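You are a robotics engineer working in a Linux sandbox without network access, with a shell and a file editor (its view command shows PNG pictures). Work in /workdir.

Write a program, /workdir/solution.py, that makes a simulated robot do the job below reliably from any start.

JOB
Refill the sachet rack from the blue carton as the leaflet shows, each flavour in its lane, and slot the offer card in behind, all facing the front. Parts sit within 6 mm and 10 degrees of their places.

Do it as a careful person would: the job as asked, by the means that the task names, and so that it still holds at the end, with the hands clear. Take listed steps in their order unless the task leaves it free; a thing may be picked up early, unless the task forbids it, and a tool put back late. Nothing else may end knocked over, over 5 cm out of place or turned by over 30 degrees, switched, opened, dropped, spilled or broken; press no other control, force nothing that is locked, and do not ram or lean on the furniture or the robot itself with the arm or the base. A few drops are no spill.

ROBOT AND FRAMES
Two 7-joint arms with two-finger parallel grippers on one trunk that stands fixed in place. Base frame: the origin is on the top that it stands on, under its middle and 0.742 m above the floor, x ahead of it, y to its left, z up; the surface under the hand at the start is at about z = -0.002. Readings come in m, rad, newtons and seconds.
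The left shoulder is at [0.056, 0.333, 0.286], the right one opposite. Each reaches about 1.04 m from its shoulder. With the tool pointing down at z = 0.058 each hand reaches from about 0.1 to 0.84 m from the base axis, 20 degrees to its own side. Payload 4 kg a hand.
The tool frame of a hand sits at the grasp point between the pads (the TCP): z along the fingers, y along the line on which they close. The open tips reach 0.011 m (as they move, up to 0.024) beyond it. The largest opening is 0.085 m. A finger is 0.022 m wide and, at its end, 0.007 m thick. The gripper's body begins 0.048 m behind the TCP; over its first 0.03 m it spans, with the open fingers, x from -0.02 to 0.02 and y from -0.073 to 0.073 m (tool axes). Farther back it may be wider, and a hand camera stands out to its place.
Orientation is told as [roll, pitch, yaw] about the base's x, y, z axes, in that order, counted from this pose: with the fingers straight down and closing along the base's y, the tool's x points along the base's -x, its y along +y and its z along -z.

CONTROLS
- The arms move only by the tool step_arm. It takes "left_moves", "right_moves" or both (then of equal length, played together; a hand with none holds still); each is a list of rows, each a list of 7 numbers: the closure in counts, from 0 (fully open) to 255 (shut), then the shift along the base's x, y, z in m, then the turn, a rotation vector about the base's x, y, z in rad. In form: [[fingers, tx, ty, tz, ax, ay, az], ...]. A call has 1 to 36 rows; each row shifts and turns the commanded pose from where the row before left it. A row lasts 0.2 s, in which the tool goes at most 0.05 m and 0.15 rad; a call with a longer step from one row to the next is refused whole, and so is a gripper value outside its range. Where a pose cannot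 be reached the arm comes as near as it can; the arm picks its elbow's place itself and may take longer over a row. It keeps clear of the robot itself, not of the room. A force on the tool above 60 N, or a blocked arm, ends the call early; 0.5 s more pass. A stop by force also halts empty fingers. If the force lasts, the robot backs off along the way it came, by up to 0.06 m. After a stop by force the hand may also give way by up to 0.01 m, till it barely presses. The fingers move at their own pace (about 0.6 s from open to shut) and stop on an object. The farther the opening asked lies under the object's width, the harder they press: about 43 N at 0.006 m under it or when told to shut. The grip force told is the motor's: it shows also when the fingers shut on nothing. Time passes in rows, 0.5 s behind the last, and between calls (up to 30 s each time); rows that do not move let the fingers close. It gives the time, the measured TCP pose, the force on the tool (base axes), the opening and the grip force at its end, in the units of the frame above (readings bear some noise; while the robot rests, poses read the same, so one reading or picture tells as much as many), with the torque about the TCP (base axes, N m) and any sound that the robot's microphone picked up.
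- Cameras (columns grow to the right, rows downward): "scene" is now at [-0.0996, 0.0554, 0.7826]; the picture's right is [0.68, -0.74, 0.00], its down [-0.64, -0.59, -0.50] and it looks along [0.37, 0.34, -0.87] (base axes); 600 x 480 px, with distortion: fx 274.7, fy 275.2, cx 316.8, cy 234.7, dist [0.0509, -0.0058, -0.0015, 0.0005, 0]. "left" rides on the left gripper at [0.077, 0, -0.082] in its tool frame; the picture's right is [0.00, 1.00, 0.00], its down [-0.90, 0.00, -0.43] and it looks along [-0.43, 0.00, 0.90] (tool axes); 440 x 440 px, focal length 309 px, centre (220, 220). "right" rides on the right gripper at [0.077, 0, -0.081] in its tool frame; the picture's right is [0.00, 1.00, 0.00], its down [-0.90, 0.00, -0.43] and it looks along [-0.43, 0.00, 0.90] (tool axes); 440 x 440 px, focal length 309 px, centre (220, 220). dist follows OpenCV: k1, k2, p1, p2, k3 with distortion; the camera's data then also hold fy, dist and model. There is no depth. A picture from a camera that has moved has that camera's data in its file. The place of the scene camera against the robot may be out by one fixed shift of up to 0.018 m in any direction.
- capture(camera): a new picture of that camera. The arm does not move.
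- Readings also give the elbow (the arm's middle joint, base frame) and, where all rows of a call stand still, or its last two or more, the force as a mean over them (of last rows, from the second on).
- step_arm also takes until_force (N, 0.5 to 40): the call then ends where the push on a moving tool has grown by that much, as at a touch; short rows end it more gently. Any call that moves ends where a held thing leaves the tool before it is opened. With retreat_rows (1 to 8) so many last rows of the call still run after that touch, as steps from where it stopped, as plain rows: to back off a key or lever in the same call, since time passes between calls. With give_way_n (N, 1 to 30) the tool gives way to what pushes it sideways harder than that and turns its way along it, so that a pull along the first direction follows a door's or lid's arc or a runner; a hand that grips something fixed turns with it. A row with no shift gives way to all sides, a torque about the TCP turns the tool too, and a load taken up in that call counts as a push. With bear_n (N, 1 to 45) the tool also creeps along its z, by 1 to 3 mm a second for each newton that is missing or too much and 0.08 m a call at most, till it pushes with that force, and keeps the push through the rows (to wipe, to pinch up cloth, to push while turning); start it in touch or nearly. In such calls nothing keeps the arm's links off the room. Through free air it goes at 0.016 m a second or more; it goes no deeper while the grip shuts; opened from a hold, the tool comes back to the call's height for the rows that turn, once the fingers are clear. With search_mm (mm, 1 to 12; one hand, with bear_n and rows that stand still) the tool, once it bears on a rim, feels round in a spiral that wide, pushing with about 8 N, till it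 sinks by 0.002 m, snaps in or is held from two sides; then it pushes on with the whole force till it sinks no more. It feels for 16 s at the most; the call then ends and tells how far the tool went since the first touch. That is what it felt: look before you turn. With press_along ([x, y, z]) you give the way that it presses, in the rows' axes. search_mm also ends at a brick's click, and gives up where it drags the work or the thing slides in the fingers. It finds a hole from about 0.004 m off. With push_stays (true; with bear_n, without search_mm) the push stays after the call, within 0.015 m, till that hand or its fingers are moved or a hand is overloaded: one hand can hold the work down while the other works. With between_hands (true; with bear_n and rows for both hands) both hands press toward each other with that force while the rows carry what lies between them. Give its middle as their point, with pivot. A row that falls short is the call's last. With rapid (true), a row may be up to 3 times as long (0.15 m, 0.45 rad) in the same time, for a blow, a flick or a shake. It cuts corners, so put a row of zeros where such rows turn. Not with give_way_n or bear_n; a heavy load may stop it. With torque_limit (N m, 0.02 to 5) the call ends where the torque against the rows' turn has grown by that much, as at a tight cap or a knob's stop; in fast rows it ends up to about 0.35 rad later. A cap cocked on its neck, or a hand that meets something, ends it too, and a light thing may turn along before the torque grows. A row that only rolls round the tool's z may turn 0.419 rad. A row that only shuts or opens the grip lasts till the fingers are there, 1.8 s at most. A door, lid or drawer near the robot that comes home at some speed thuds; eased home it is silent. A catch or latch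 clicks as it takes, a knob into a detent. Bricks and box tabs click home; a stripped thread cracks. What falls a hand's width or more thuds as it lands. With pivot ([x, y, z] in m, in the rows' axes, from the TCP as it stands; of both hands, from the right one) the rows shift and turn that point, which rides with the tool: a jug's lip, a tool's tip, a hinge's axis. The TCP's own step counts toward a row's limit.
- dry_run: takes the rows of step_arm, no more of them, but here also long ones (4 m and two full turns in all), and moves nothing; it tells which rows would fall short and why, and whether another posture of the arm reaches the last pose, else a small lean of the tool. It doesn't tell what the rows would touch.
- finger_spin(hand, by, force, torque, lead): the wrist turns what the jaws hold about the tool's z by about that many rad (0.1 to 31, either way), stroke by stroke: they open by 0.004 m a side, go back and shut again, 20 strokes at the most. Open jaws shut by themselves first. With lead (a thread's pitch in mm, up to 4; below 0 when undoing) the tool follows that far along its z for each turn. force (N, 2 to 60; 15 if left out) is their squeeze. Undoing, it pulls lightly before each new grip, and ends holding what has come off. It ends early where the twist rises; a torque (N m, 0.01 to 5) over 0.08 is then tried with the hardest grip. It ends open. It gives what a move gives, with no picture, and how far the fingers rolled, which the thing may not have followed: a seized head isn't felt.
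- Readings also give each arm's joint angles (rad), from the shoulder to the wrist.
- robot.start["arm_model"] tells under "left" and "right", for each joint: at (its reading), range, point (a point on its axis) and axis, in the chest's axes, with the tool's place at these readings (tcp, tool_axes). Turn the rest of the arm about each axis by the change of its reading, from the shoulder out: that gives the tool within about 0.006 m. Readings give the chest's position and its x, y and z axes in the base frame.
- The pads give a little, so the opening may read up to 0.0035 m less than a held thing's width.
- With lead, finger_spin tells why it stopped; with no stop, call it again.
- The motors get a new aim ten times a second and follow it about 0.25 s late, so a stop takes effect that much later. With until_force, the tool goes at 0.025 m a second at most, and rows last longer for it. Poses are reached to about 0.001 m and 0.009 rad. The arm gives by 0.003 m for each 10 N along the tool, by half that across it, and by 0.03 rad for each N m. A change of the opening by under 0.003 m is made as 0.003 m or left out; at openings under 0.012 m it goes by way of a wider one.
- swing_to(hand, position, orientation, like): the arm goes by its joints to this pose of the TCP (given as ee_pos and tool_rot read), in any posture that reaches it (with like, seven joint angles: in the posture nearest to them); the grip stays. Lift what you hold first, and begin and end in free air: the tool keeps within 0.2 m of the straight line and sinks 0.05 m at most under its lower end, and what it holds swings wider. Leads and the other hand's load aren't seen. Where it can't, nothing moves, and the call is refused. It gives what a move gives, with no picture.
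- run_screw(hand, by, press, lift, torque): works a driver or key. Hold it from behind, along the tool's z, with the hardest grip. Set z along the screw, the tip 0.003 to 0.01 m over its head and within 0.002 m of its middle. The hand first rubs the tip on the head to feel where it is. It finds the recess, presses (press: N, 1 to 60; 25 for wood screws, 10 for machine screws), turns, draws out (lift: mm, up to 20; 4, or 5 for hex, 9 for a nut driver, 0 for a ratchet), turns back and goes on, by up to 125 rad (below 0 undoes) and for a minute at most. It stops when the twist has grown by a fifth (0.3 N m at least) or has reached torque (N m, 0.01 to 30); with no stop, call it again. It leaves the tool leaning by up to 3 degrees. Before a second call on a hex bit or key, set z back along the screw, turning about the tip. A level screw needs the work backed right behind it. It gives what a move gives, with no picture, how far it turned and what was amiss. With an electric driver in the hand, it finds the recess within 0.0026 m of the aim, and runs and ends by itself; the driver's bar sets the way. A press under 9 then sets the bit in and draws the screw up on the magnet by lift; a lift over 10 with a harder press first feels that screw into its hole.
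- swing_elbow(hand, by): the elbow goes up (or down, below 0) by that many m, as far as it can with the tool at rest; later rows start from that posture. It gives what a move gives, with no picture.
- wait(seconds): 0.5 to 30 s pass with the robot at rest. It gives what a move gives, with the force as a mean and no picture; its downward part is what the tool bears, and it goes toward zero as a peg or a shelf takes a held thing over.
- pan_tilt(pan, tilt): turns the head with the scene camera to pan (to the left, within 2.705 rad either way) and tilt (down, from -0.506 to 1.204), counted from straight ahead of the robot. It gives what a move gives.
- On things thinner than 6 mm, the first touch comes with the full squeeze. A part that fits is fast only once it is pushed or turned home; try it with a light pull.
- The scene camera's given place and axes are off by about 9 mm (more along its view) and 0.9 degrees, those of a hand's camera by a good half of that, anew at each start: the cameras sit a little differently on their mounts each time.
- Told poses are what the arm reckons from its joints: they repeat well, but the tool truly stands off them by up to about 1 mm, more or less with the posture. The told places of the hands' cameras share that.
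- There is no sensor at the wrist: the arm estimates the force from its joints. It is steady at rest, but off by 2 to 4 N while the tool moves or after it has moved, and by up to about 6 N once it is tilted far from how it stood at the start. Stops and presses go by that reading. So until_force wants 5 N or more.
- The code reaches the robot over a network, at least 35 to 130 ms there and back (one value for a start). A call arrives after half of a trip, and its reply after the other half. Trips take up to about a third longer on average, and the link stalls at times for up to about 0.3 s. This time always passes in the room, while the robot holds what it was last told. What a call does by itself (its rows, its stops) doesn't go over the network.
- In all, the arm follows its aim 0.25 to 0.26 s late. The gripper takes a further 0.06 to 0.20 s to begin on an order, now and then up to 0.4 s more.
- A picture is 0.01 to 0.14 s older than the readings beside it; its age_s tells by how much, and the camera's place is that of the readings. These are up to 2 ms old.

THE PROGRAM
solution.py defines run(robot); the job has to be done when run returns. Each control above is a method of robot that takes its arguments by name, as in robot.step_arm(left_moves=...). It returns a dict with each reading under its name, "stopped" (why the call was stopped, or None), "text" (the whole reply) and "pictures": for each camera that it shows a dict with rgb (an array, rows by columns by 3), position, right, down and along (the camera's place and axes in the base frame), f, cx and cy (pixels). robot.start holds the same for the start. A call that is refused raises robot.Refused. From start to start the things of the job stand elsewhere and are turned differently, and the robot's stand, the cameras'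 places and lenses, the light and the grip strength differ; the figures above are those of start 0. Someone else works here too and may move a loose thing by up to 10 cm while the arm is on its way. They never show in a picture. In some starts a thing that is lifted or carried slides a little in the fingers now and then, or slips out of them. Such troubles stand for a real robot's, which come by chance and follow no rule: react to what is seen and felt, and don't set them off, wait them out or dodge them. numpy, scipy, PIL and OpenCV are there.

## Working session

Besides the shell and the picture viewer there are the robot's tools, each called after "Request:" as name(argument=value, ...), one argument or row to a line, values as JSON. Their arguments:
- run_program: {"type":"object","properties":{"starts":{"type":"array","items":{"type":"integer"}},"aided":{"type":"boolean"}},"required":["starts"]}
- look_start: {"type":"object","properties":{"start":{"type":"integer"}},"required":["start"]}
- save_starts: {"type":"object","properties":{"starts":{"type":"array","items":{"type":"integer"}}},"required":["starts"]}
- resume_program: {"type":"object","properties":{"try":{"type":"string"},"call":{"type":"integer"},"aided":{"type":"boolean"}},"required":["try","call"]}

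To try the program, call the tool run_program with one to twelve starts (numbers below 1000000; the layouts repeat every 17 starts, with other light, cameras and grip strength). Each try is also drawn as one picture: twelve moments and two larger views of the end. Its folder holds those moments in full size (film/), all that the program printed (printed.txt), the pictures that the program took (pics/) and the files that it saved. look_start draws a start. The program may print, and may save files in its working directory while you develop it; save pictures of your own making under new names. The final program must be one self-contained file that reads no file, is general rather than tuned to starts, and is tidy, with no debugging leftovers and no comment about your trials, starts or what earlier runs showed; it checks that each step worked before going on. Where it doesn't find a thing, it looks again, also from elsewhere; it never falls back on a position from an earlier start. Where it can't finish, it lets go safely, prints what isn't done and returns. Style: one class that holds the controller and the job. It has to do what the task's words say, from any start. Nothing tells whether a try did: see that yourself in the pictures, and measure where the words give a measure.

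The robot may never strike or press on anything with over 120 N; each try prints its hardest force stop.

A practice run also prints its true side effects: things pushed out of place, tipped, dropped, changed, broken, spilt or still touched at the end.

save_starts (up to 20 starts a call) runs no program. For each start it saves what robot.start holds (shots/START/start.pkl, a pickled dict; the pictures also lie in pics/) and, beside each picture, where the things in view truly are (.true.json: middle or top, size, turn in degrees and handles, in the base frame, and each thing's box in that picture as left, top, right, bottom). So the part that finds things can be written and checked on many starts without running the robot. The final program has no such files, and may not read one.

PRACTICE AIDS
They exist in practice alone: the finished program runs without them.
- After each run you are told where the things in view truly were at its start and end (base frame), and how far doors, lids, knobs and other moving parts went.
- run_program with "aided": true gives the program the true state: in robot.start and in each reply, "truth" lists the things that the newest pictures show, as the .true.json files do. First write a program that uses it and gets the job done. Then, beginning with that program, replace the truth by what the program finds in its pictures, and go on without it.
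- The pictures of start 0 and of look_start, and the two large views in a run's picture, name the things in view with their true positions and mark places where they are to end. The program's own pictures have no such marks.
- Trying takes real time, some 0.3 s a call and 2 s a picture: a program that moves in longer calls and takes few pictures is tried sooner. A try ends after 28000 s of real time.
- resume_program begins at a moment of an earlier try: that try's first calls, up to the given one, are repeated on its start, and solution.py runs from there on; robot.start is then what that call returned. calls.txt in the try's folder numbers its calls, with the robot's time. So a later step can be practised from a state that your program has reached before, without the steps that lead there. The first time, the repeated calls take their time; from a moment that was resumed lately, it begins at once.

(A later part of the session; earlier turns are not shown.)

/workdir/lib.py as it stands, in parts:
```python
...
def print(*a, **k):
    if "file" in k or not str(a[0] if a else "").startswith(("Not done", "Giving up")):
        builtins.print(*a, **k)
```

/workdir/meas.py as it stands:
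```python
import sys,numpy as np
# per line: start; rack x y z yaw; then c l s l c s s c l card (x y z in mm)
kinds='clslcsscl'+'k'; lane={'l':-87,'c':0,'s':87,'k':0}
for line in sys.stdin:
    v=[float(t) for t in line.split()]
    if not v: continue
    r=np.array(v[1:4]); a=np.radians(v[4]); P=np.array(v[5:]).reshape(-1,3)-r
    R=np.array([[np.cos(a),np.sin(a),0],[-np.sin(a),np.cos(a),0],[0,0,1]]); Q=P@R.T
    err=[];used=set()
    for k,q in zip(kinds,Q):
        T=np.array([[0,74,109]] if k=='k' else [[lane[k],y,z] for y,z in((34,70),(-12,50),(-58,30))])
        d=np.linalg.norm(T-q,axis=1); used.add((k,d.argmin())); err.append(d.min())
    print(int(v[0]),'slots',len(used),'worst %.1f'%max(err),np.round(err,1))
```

```bash
cd /workdir && python meas.py <<'EOF'
59 326 389 56 -152 320 401 106 374 481 86 266 319 126 396 442 106 343 359 126 222 398 86 244 359 106 299 440 86 419 401 126 361 325 165
60 267 464 59 -133 258 472 109 284 565 89 231 378 129 317 534 109 290 441 129 165 439 89 197 409 109 224 503 89 352 504 129 324 412 168
61 429 332 60 -155 423 344 110 482 421 90 365 265 131 501 381 110 445 302 131 324 347 90 344 306 110 404 384 90 524 340 131 461 264 169
62 358 355 53 -139 349 365 104 386 455 84 313 273 124 414 421 104 380 331 124 253 341 84 283 308 104 319 398 84 446 388 124 406 298 162
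63 336 339 60 -134 327 347 111 354 441 91 301 254 131 387 410 111 363 317 131 234 315 91 266 284 111 294 378 91 422 380 131 391 287 169
64 394 296 55 -139 384 306 105 421 397 85 350 214 125 450 364 105 415 270 125 287 282 85 319 248 105 354 338 85 481 330 125 445 239 164
65 362 332 56 -143 353 342 106 396 430 86 313 254 126 422 395 106 382 307 126 257 325 86 283 290 106 327 378 86 451 359 126 405 274 165
1066 336 339 60 -134 326 347 111 354 441 91 299 255 131 385 410 111 360 318 131 233 315 91 266 286 111 293 378 91 422 379 131 389 287 169
2067 429 331 60 -155 423 344 110 482 420 90 366 266 130 503 379 111 446 301 131 324 346 90 345 306 111 405 383 90 523 339 131 461 262 169
3068 326 389 56 -152 319 400 106 374 482 86 267 319 126 395 442 106 343 362 126 222 398 86 244 359 106 298 440 86 421 401 126 361 325 165
4069 326 354 53 -136 315 362 104 347 456 84 286 270 124 378 425 104 348 331 124 223 335 84 254 302 104 286 396 84 410 392 124 376 302 162
5070 322 370 55 -131 311 379 105 335 473 85 289 282 125 369 444 105 346 349 125 219 342 85 253 313 105 277 408 85 405 414 125 376 322 164
EOF
for d in runs/043_start* runs/044_start*; do echo "$d [$(cat $d/printed.txt)] $(awk '{c=substr($4,1,1); printf "%s", (c=="s"?".":toupper(c))}' $d/calls.txt)"; done
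```

```text
59 slots 10 worst 2.0 [1.5 1.6 1.2 2.  1.  1.4 0.5 0.3 1.2 1.4]
60 slots 10 worst 3.3 [0.3 2.2 1.7 1.9 1.9 1.  1.9 0.8 0.9 3.3]
61 slots 10 worst 2.9 [1.5 1.4 1.3 2.2 2.1 1.8 1.1 0.7 2.9 1.2]
62 slots 10 worst 2.1 [1.8 1.4 2.1 2.1 2.  1.8 2.  1.6 1.9 1.3]
63 slots 10 worst 3.2 [1.1 1.5 1.8 1.3 3.2 2.  1.6 1.7 2.5 1.9]
64 slots 10 worst 3.4 [2.3 0.6 1.  2.6 1.3 3.4 1.5 2.6 2.8 2.7]
65 slots 10 worst 2.5 [1.8 0.9 1.5 2.5 2.2 1.1 2.4 0.3 2.  1.9]
1066 slots 10 worst 3.0 [1.7 1.5 2.6 3.  2.8 2.2 1.9 2.1 1.8 0.6]
2067 slots 10 worst 3.0 [2.3 1.4 3.  1.1 2.9 1.8 1.3 0.8 2.4 2.1]
3068 slots 10 worst 3.2 [1.4 1.8 2.  2.7 3.2 1.4 0.5 0.8 2.5 1.4]
4069 slots 10 worst 3.2 [2.9 1.6 1.7 3.1 2.4 1.  1.5 1.1 3.2 1.9]
5070 slots 10 worst 3.0 [2.2 0.8 1.6 1.1 2.1 2.2 3.  1.2 0.7 1.9]
runs/043_start49 [] .C.C.C.C.C.C.C.C.C.C.C...C.CD.C....C.........CD.C....C.......CD.C....C.......CD.C....C.......CD.C....C.......CD.C....C.......CD.C....C.......CD.C....C.......CD.C....C.......C.C.C.C.C.CD.C.....C.......C.C.C
runs/043_start50 [] .C.C.C.C.C.C.C.C.C.C...C.C.CD.C.....C.......CD.C....C.......CD.C....C.......CD.C....C.......CD.C....C.......CD.C....C.......CD.C....C.........CD.C....C.......CD.C....C.......C...C.C.C.C.CD.C.....C.......C.C.C
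runs/043_start51 [] .C.C.C.C.C.C.C.C.C.C.C.C...CD.C....C.........CD.C....C.......CD.C....C.......CD.C....C.......CD.C....C.......CD.C....C.......CD.C....C.......CD.C....C.......CD.C....C.......C.C...C.C.C.CD.C.....C.......C.C.C
runs/043_start52 [] .C.C...C.C.C.C.C.C.C.C.C...C.CD.C....C.........CD.C....C.......CD.C....C.......CD.C....C.......CD.C....C.......CD.C....C.......CD.C....C.........CD.C....C.......CD.C....C.......C.C...C.C.C.CD.C.....C.......C.C.C
runs/043_start53 [] .C.C.C.C.C.C.C.C.C...C.C.C.CD.C.....C.......CD.C....C.......CD.C....C.......CD.C....C.......CD.C....C.......CD.C....C.......CD.C....C.......CD.C....C.......CD.C....C.......C...C.C.C.C.CD.C....C.......C.C.C
runs/043_start54 [] .C.C.CC.C.C.C.C.C.C.C.C.C.CD.C....C.......CD.C....C.......CD.C....C.......CD.C....C.......CD.C....C.......CD.C....C.......CD.C....C.......CD.C....C.......CD.C....C.......C.C...C.C.C.CD.C.....C.......C.C.C
runs/043_start55 [] .C.C.CC.C.C.C.C.C.C.C.C.C.C.CD.C....C.........CD.C....C.......CD.C....C.......CD.C....C.......CD.C....C.......CD.C....C.......CD.C....C.......CD.C....C.......CD.C....C.......C...C.C.C.C.CD.C.....C.......C.C.C
runs/043_start56 [] .C.C.C.C.C.C.C.C.C...C.C.C.CD.C.....C.......CD.C....C.......CD.C....C.......CD.C....C.......CD.C....C.......CD.C....C.......CD.C.C.C.C.C.CD.C....C.......CD.C....C.......CD.C....C.......C...C.C.C.C.CD.C.....C.......C.C.C
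runs/043_start57 [] .C.C.C.C.C.C.C.C.C.C.C.C.CD.C....C.........CD.C....C.......CD.C....C.......CD.C....C.......CD.C....C.......CD.C....C.......CD.C....C.......CD.C....C.......CD.C....C.......C...C.C.C.C.CD.C.....C.......C.C.C
runs/043_start58 [] .C.C.C.C.C.C.C.C.C.C.C...C.CD.C....C.........CD.C....C.......CD.C....C.......CD.C....C.......CD.C....C.......CD.C....C.......CD.C....C.........CD.C....C.......CD.C....C.......C.C...C.C.C.CD.C.....C.......C.C.C
runs/044_start1066 [] .C.C.CC.C.C.C.C.C.C.C.C.C.CD.C....C.........CD.C....C.......CD.C....C.......CD.C....C.......CD.C....C.......CD.C....C.......CD.C....C.......CD.C....C.........CD.C....C.......C.C.C.C...C.CD.C.....C.......C.C.C
runs/044_start2067 [] .C.C.C.C.C.C.C.C.C.C.C.C.CD.C.....C.......CD.C....C.......CD.C....C.......CD.C....C.......CD.C....C.......CD.C....C.......CD.C....C.......CD.C....C.......CD.C....C.......C.C.C.C.C.CD...C.....C.......C.C.C
runs/044_start3068 [] .C.C.C.C.C.C.C.C.C.C.C.C.CD.C....C.........CD.C....C.......CD.C....C.......CD.C....C.......CD.C....C.......CD.C....C.......CD.C....C.......CD.C....C.......CD.C....C.......C.C...C.C.C.CD.C.....C.......C.C.C
runs/044_start4069 [] .C.C.C.C.C.C.C.C.C.C.C.C.CD.C....C.........CD.C....C.......CD.C....C.......CD.C....C.......CD.C....C.......CD.C....C.......CD.C....C.......CD.C....C.......CD.C....C.......C...C.C.C.C.CD.C.....C.......C.C.C
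runs/044_start5070 [] .C.C.CC.C.C.C.C.C.C.C.C.C.CD.C....C.........CD.C....C.......CD.C....C.......CD.C....C.......CD.C....C.......CD.C....C.......CD.C....C.......CD.C....C.........CD.C....C.......C.C...C.C.C.CD.C.....C.....C.......C.C.C
runs/044_start59 [] .C.C.C.C.C.C.C.C.C.C.C.C.CD.C....C.........CD.C....C.......CD.C....C.......CD.C....C.......CD.C....C.......CD.C....C.......CD.C....C.......CD.C....C.......CD.C....C.......C.C...C.C.C.CD.C.....C.......C.C.C
runs/044_start60 [] .C.C.C.C.C.C.C.C.C.C.C.C.CD.C.....C.........CD.C....C.......CD.C....C.......CD.C....C.......CD.C....C.......CD.C....C.......CD.C....C.........CD.C....C.......CD.C....C.......C.C.C.C...C.CD.C.....C.......C.C.C
runs/044_start61 [] .C.C.C.C.C.C.C.C.C.C.C...C.CD.C....C.......CD.C....C.........CD...C.....C.......CD.C....C.......CD.C....C.......CD.C....C.......CD.C....C.......CD.C....C.......CD.C....C.......C.C.C.C.C.CD.C....C.......C.C.C
runs/044_start62 [] .C.C.C.C.C.C.C.C.C.C.C.C.CD.C.....C.......CD.C....C.......CD.C....C.......CD.C....C.......CD.C....C.......CD.C....C.......CD.C....C.......CD.C....C.......CD.C....C.......C.C...C.C.C.CD.C.....C.......C.C.C
runs/044_start63 [] .C.C.CC.C.C.C.C.C.C.C.C.C.CD.C....C.........CD.C....C.......CD.C....C.......CD.C....C.......CD.C....C.......CD.C....C.......CD.C....C.......CD.C....C.........CD.C....C.......C.C.C.C...C.CD.C.....C.......C.C.C
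runs/044_start64 [] .C.C.C.C.C.C.C.C.C.C.C.C...CD.C......C.C.C.C.C.C.C.C.C.CD.C.....C.......CD.C....C.......CD.C....C.......CD.C....C.......CD.C....C.......CD.C....C.......CD.C....C.......CD.C....C.......CD.C....C.......C.C.C.C...C.CD.C.....C.......C.C.C
runs/044_start65 [] .C.C.C.C.C.C.C.C.C.C...C.C...CD.C....C.........CD.C....C.......CD.C....C.......CD.C....C.......CD.C....C.......CD.C....C.......CD.C....C.......CD.C....C.......CD.C....C.......C.C...C.C.C.CD.C.....C.......C.C.C
```

```bash
cd /workdir && sed -n 28,62p runs/044_start64/calls.txt | tr '\n' ';'; echo; ls runs/044_start64/pics | grep png | sed -n 12,28p | tr '\n' ' '; echo; tail -28 runs/044_start5070/calls.txt | tr '\n' ';'; echo; ls runs/044_start5070/pics | grep png | tail -7 | tr '\n' ' '
python - <<'EOF'
import glob
from PIL import Image, ImageDraw
a=sorted(glob.glob('/workdir/runs/044_start64/pics/*_left.png')); b=sorted(glob.glob('/workdir/runs/044_start5070/pics/*_left.png'))
print(len(a),len(b))
sel=a[11:15]+a[21:23]+b[-6:]
W=Image.new('RGB',(4*400,3*400))
for i,p in enumerate(sel):
    im=Image.open(p).convert('RGB').resize((400,400)); ImageDraw.Draw(im).text((4,4),p.split('start')[1],fill=(255,255,0)); W.paste(im,(i%4*400,i//4*400))
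W.save('/workdir/m_044.png')
EOF
```

```text
28 38.9 s capture;29 41.2 s dry_run;30 46.3 s step_arm;31 46.4 s capture;32 51.1 s step_arm;33 52.9 s step_arm;34 54.2 s step_arm;35 56.7 s step_arm;36 58.5 s swing_to;37 59.4 s step_arm;38 59.5 s capture;39 61.0 s step_arm;40 61.0 s capture;41 63.5 s step_arm;42 63.5 s capture;43 65.5 s step_arm;44 65.5 s capture;45 68.1 s step_arm;46 68.1 s capture;47 73.9 s step_arm;48 74.0 s capture;49 75.6 s step_arm;50 75.7 s capture;51 77.5 s step_arm;52 77.6 s capture;53 79.5 s step_arm;54 79.6 s capture;55 81.7 s step_arm;56 81.8 s capture;57 89.4 s dry_run;58 91.2 s step_arm;59 91.2 s capture;60 96.0 s step_arm;61 97.5 s step_arm;62 99.0 s step_arm;
021_left.png 023_left.png 026_left.png 028_left.png 033_left.png 038_left.png 047_left.png 049_left.png 051_left.png 054_left.png 056_left.png 059_left.png 061_left.png 063_left.png 066_left.png 068_left.png 072_left.png 
187 323.9 s capture;188 324.7 s dry_run;189 326.4 s step_arm;190 326.4 s capture;191 331.2 s step_arm;192 332.5 s step_arm;193 333.7 s step_arm;194 338.2 s step_arm;195 342.5 s swing_to;196 342.5 s capture;197 343.9 s step_arm;198 347.9 s step_arm;199 348.9 s step_arm;200 352.2 s step_arm;201 354.6 s step_arm;202 354.6 s capture;203 356.0 s step_arm;204 360.0 s step_arm;205 360.9 s step_arm;206 366.1 s step_arm;207 367.3 s step_arm;208 368.8 s step_arm;209 371.8 s step_arm;210 371.9 s capture;211 374.4 s step_arm;212 374.5 s capture;213 375.6 s step_arm;214 375.7 s capture;
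220_left.png 223_left.png 230_left.png 236_left.png 245_left.png 247_left.png 249_left.png 61 51
```

View /workdir/m_044.png

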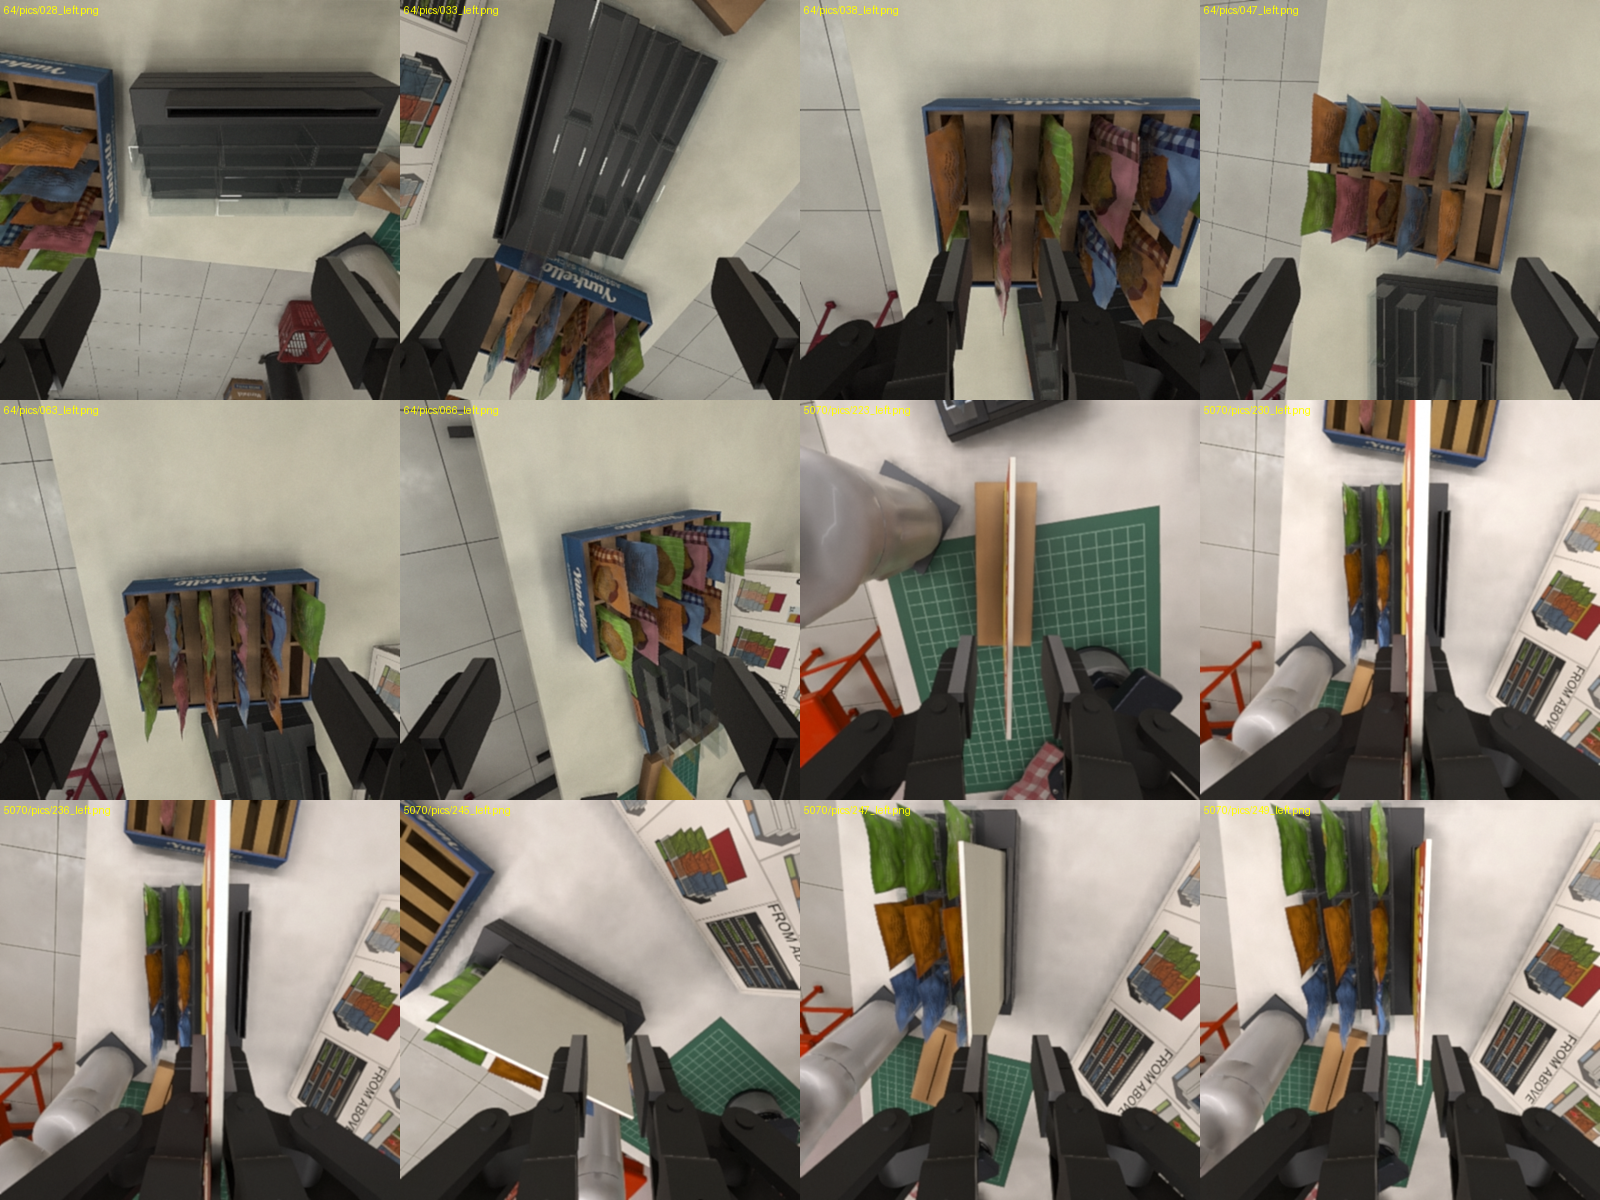

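```bash
cd /workdir && cmp solution.py runs/044_start5070/solution.py && cmp solution.py runs/043_start49/solution.py && echo same && cp solution.py fallback_final3.py; python - <<'EOF'
import ast,re
s=open('/workdir/solution.py').read(); t=ast.parse(s)
names=set()
for n in ast.walk(t):
    if isinstance(n,(ast.FunctionDef,ast.ClassDef)): names.add(n.name)
    if isinstance(n,(ast.Import,ast.ImportFrom)): names|={a.asname or a.name for a in n.names}
for n in t.body:
    if isinstance(n,ast.Assign):
        names|={x.id for tg in n.targets for x in ast.walk(tg) if isinstance(x,ast.Name)}
print('unused',[n for n in names if len(re.findall(r'\b'+n+r'\b',s))<2])
print('classes',[n.name for n in ast.walk(t) if isinstance(n,ast.ClassDef)])
EOF
grep -n -E "open\(|imread|imwrite|np\.load|pickle|sleep|print\(" solution.py; grep -n "#" solution.py | grep -v -- "-----" | cut -c1-170
```

```text
same
unused ['__init__']
classes ['RackFiller']
1360:            print(f"Giving up: {trouble}.")
1366:                print(f"Not done: {describe(target)}.")
142:CRACKER = box(0.03, (-0.011, -0.006), (-0.008, 0.052))      # pictured on each front
143:UPPER_FACE = grid(span(0.84, 24), np.linspace(0.39, 0.9, 12))     # x and z, 1 at the edge
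150:POCKET_WALLS = box(0.0435, 0.0125, (-0.0615, -0.0095))       # from a sachet's seat
151:COUNTER, WALL = box(2, 2, (-1, 0)), box(2, (0.45, 1), 1)     # from the rack, as are the zones
158:# A place where something stands upright: in which thing, where in it, and how deep.
160:POCKETS = [Socket("rack", x, y, floor, 0.052)       # in the order of filling
167:# What stands in a socket: "card" or a flavour, and its pose from the proper seat there.
171:# "ink" weighs red, green and blue so that the thing stands out from what is behind it.
219:         box((0.02, 0.105), 0.03, (-0.135, -0.083))]        # with the camera, in the tool frame
225:MEETING = (0.33, 0.1, 0.41)         # where the hands pass a sachet between them
226:WAITING = (0.33, 0.36, 0.38)        # where the left hand keeps out of the way meanwhile
227:BEFORE = shift(z=-0.065)            # from a grip, where the hand begins to close in
274:STRAY_GRIPS = [(FACE_GRIPS, 0.034, JAWS_ON_FACES), (FACE_GRIPS, 0.022, JAWS_ON_FACES),       # opening, closing
591:        self.mount = np.eye(4)      # the left camera's true place, from its told one
592:        self.counter = 0.0          # its height
593:        self.cardboard = 0.45       # the saturation of the carton's brown insert, in the left camera
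594:        self.things = {}            # name: pose
595:        self.lanes = {}             # a lane's x: its flavour
596:        self.standing = {}          # socket: item
597:        self.held = None            # the item in the left hand, with its pose in the tool frame
598:        self.last_known = None      # the last known pose of the item that is being moved
671:            # The wrist sticks a little, so its aim is mostly the pose asked and not the pose read.
```

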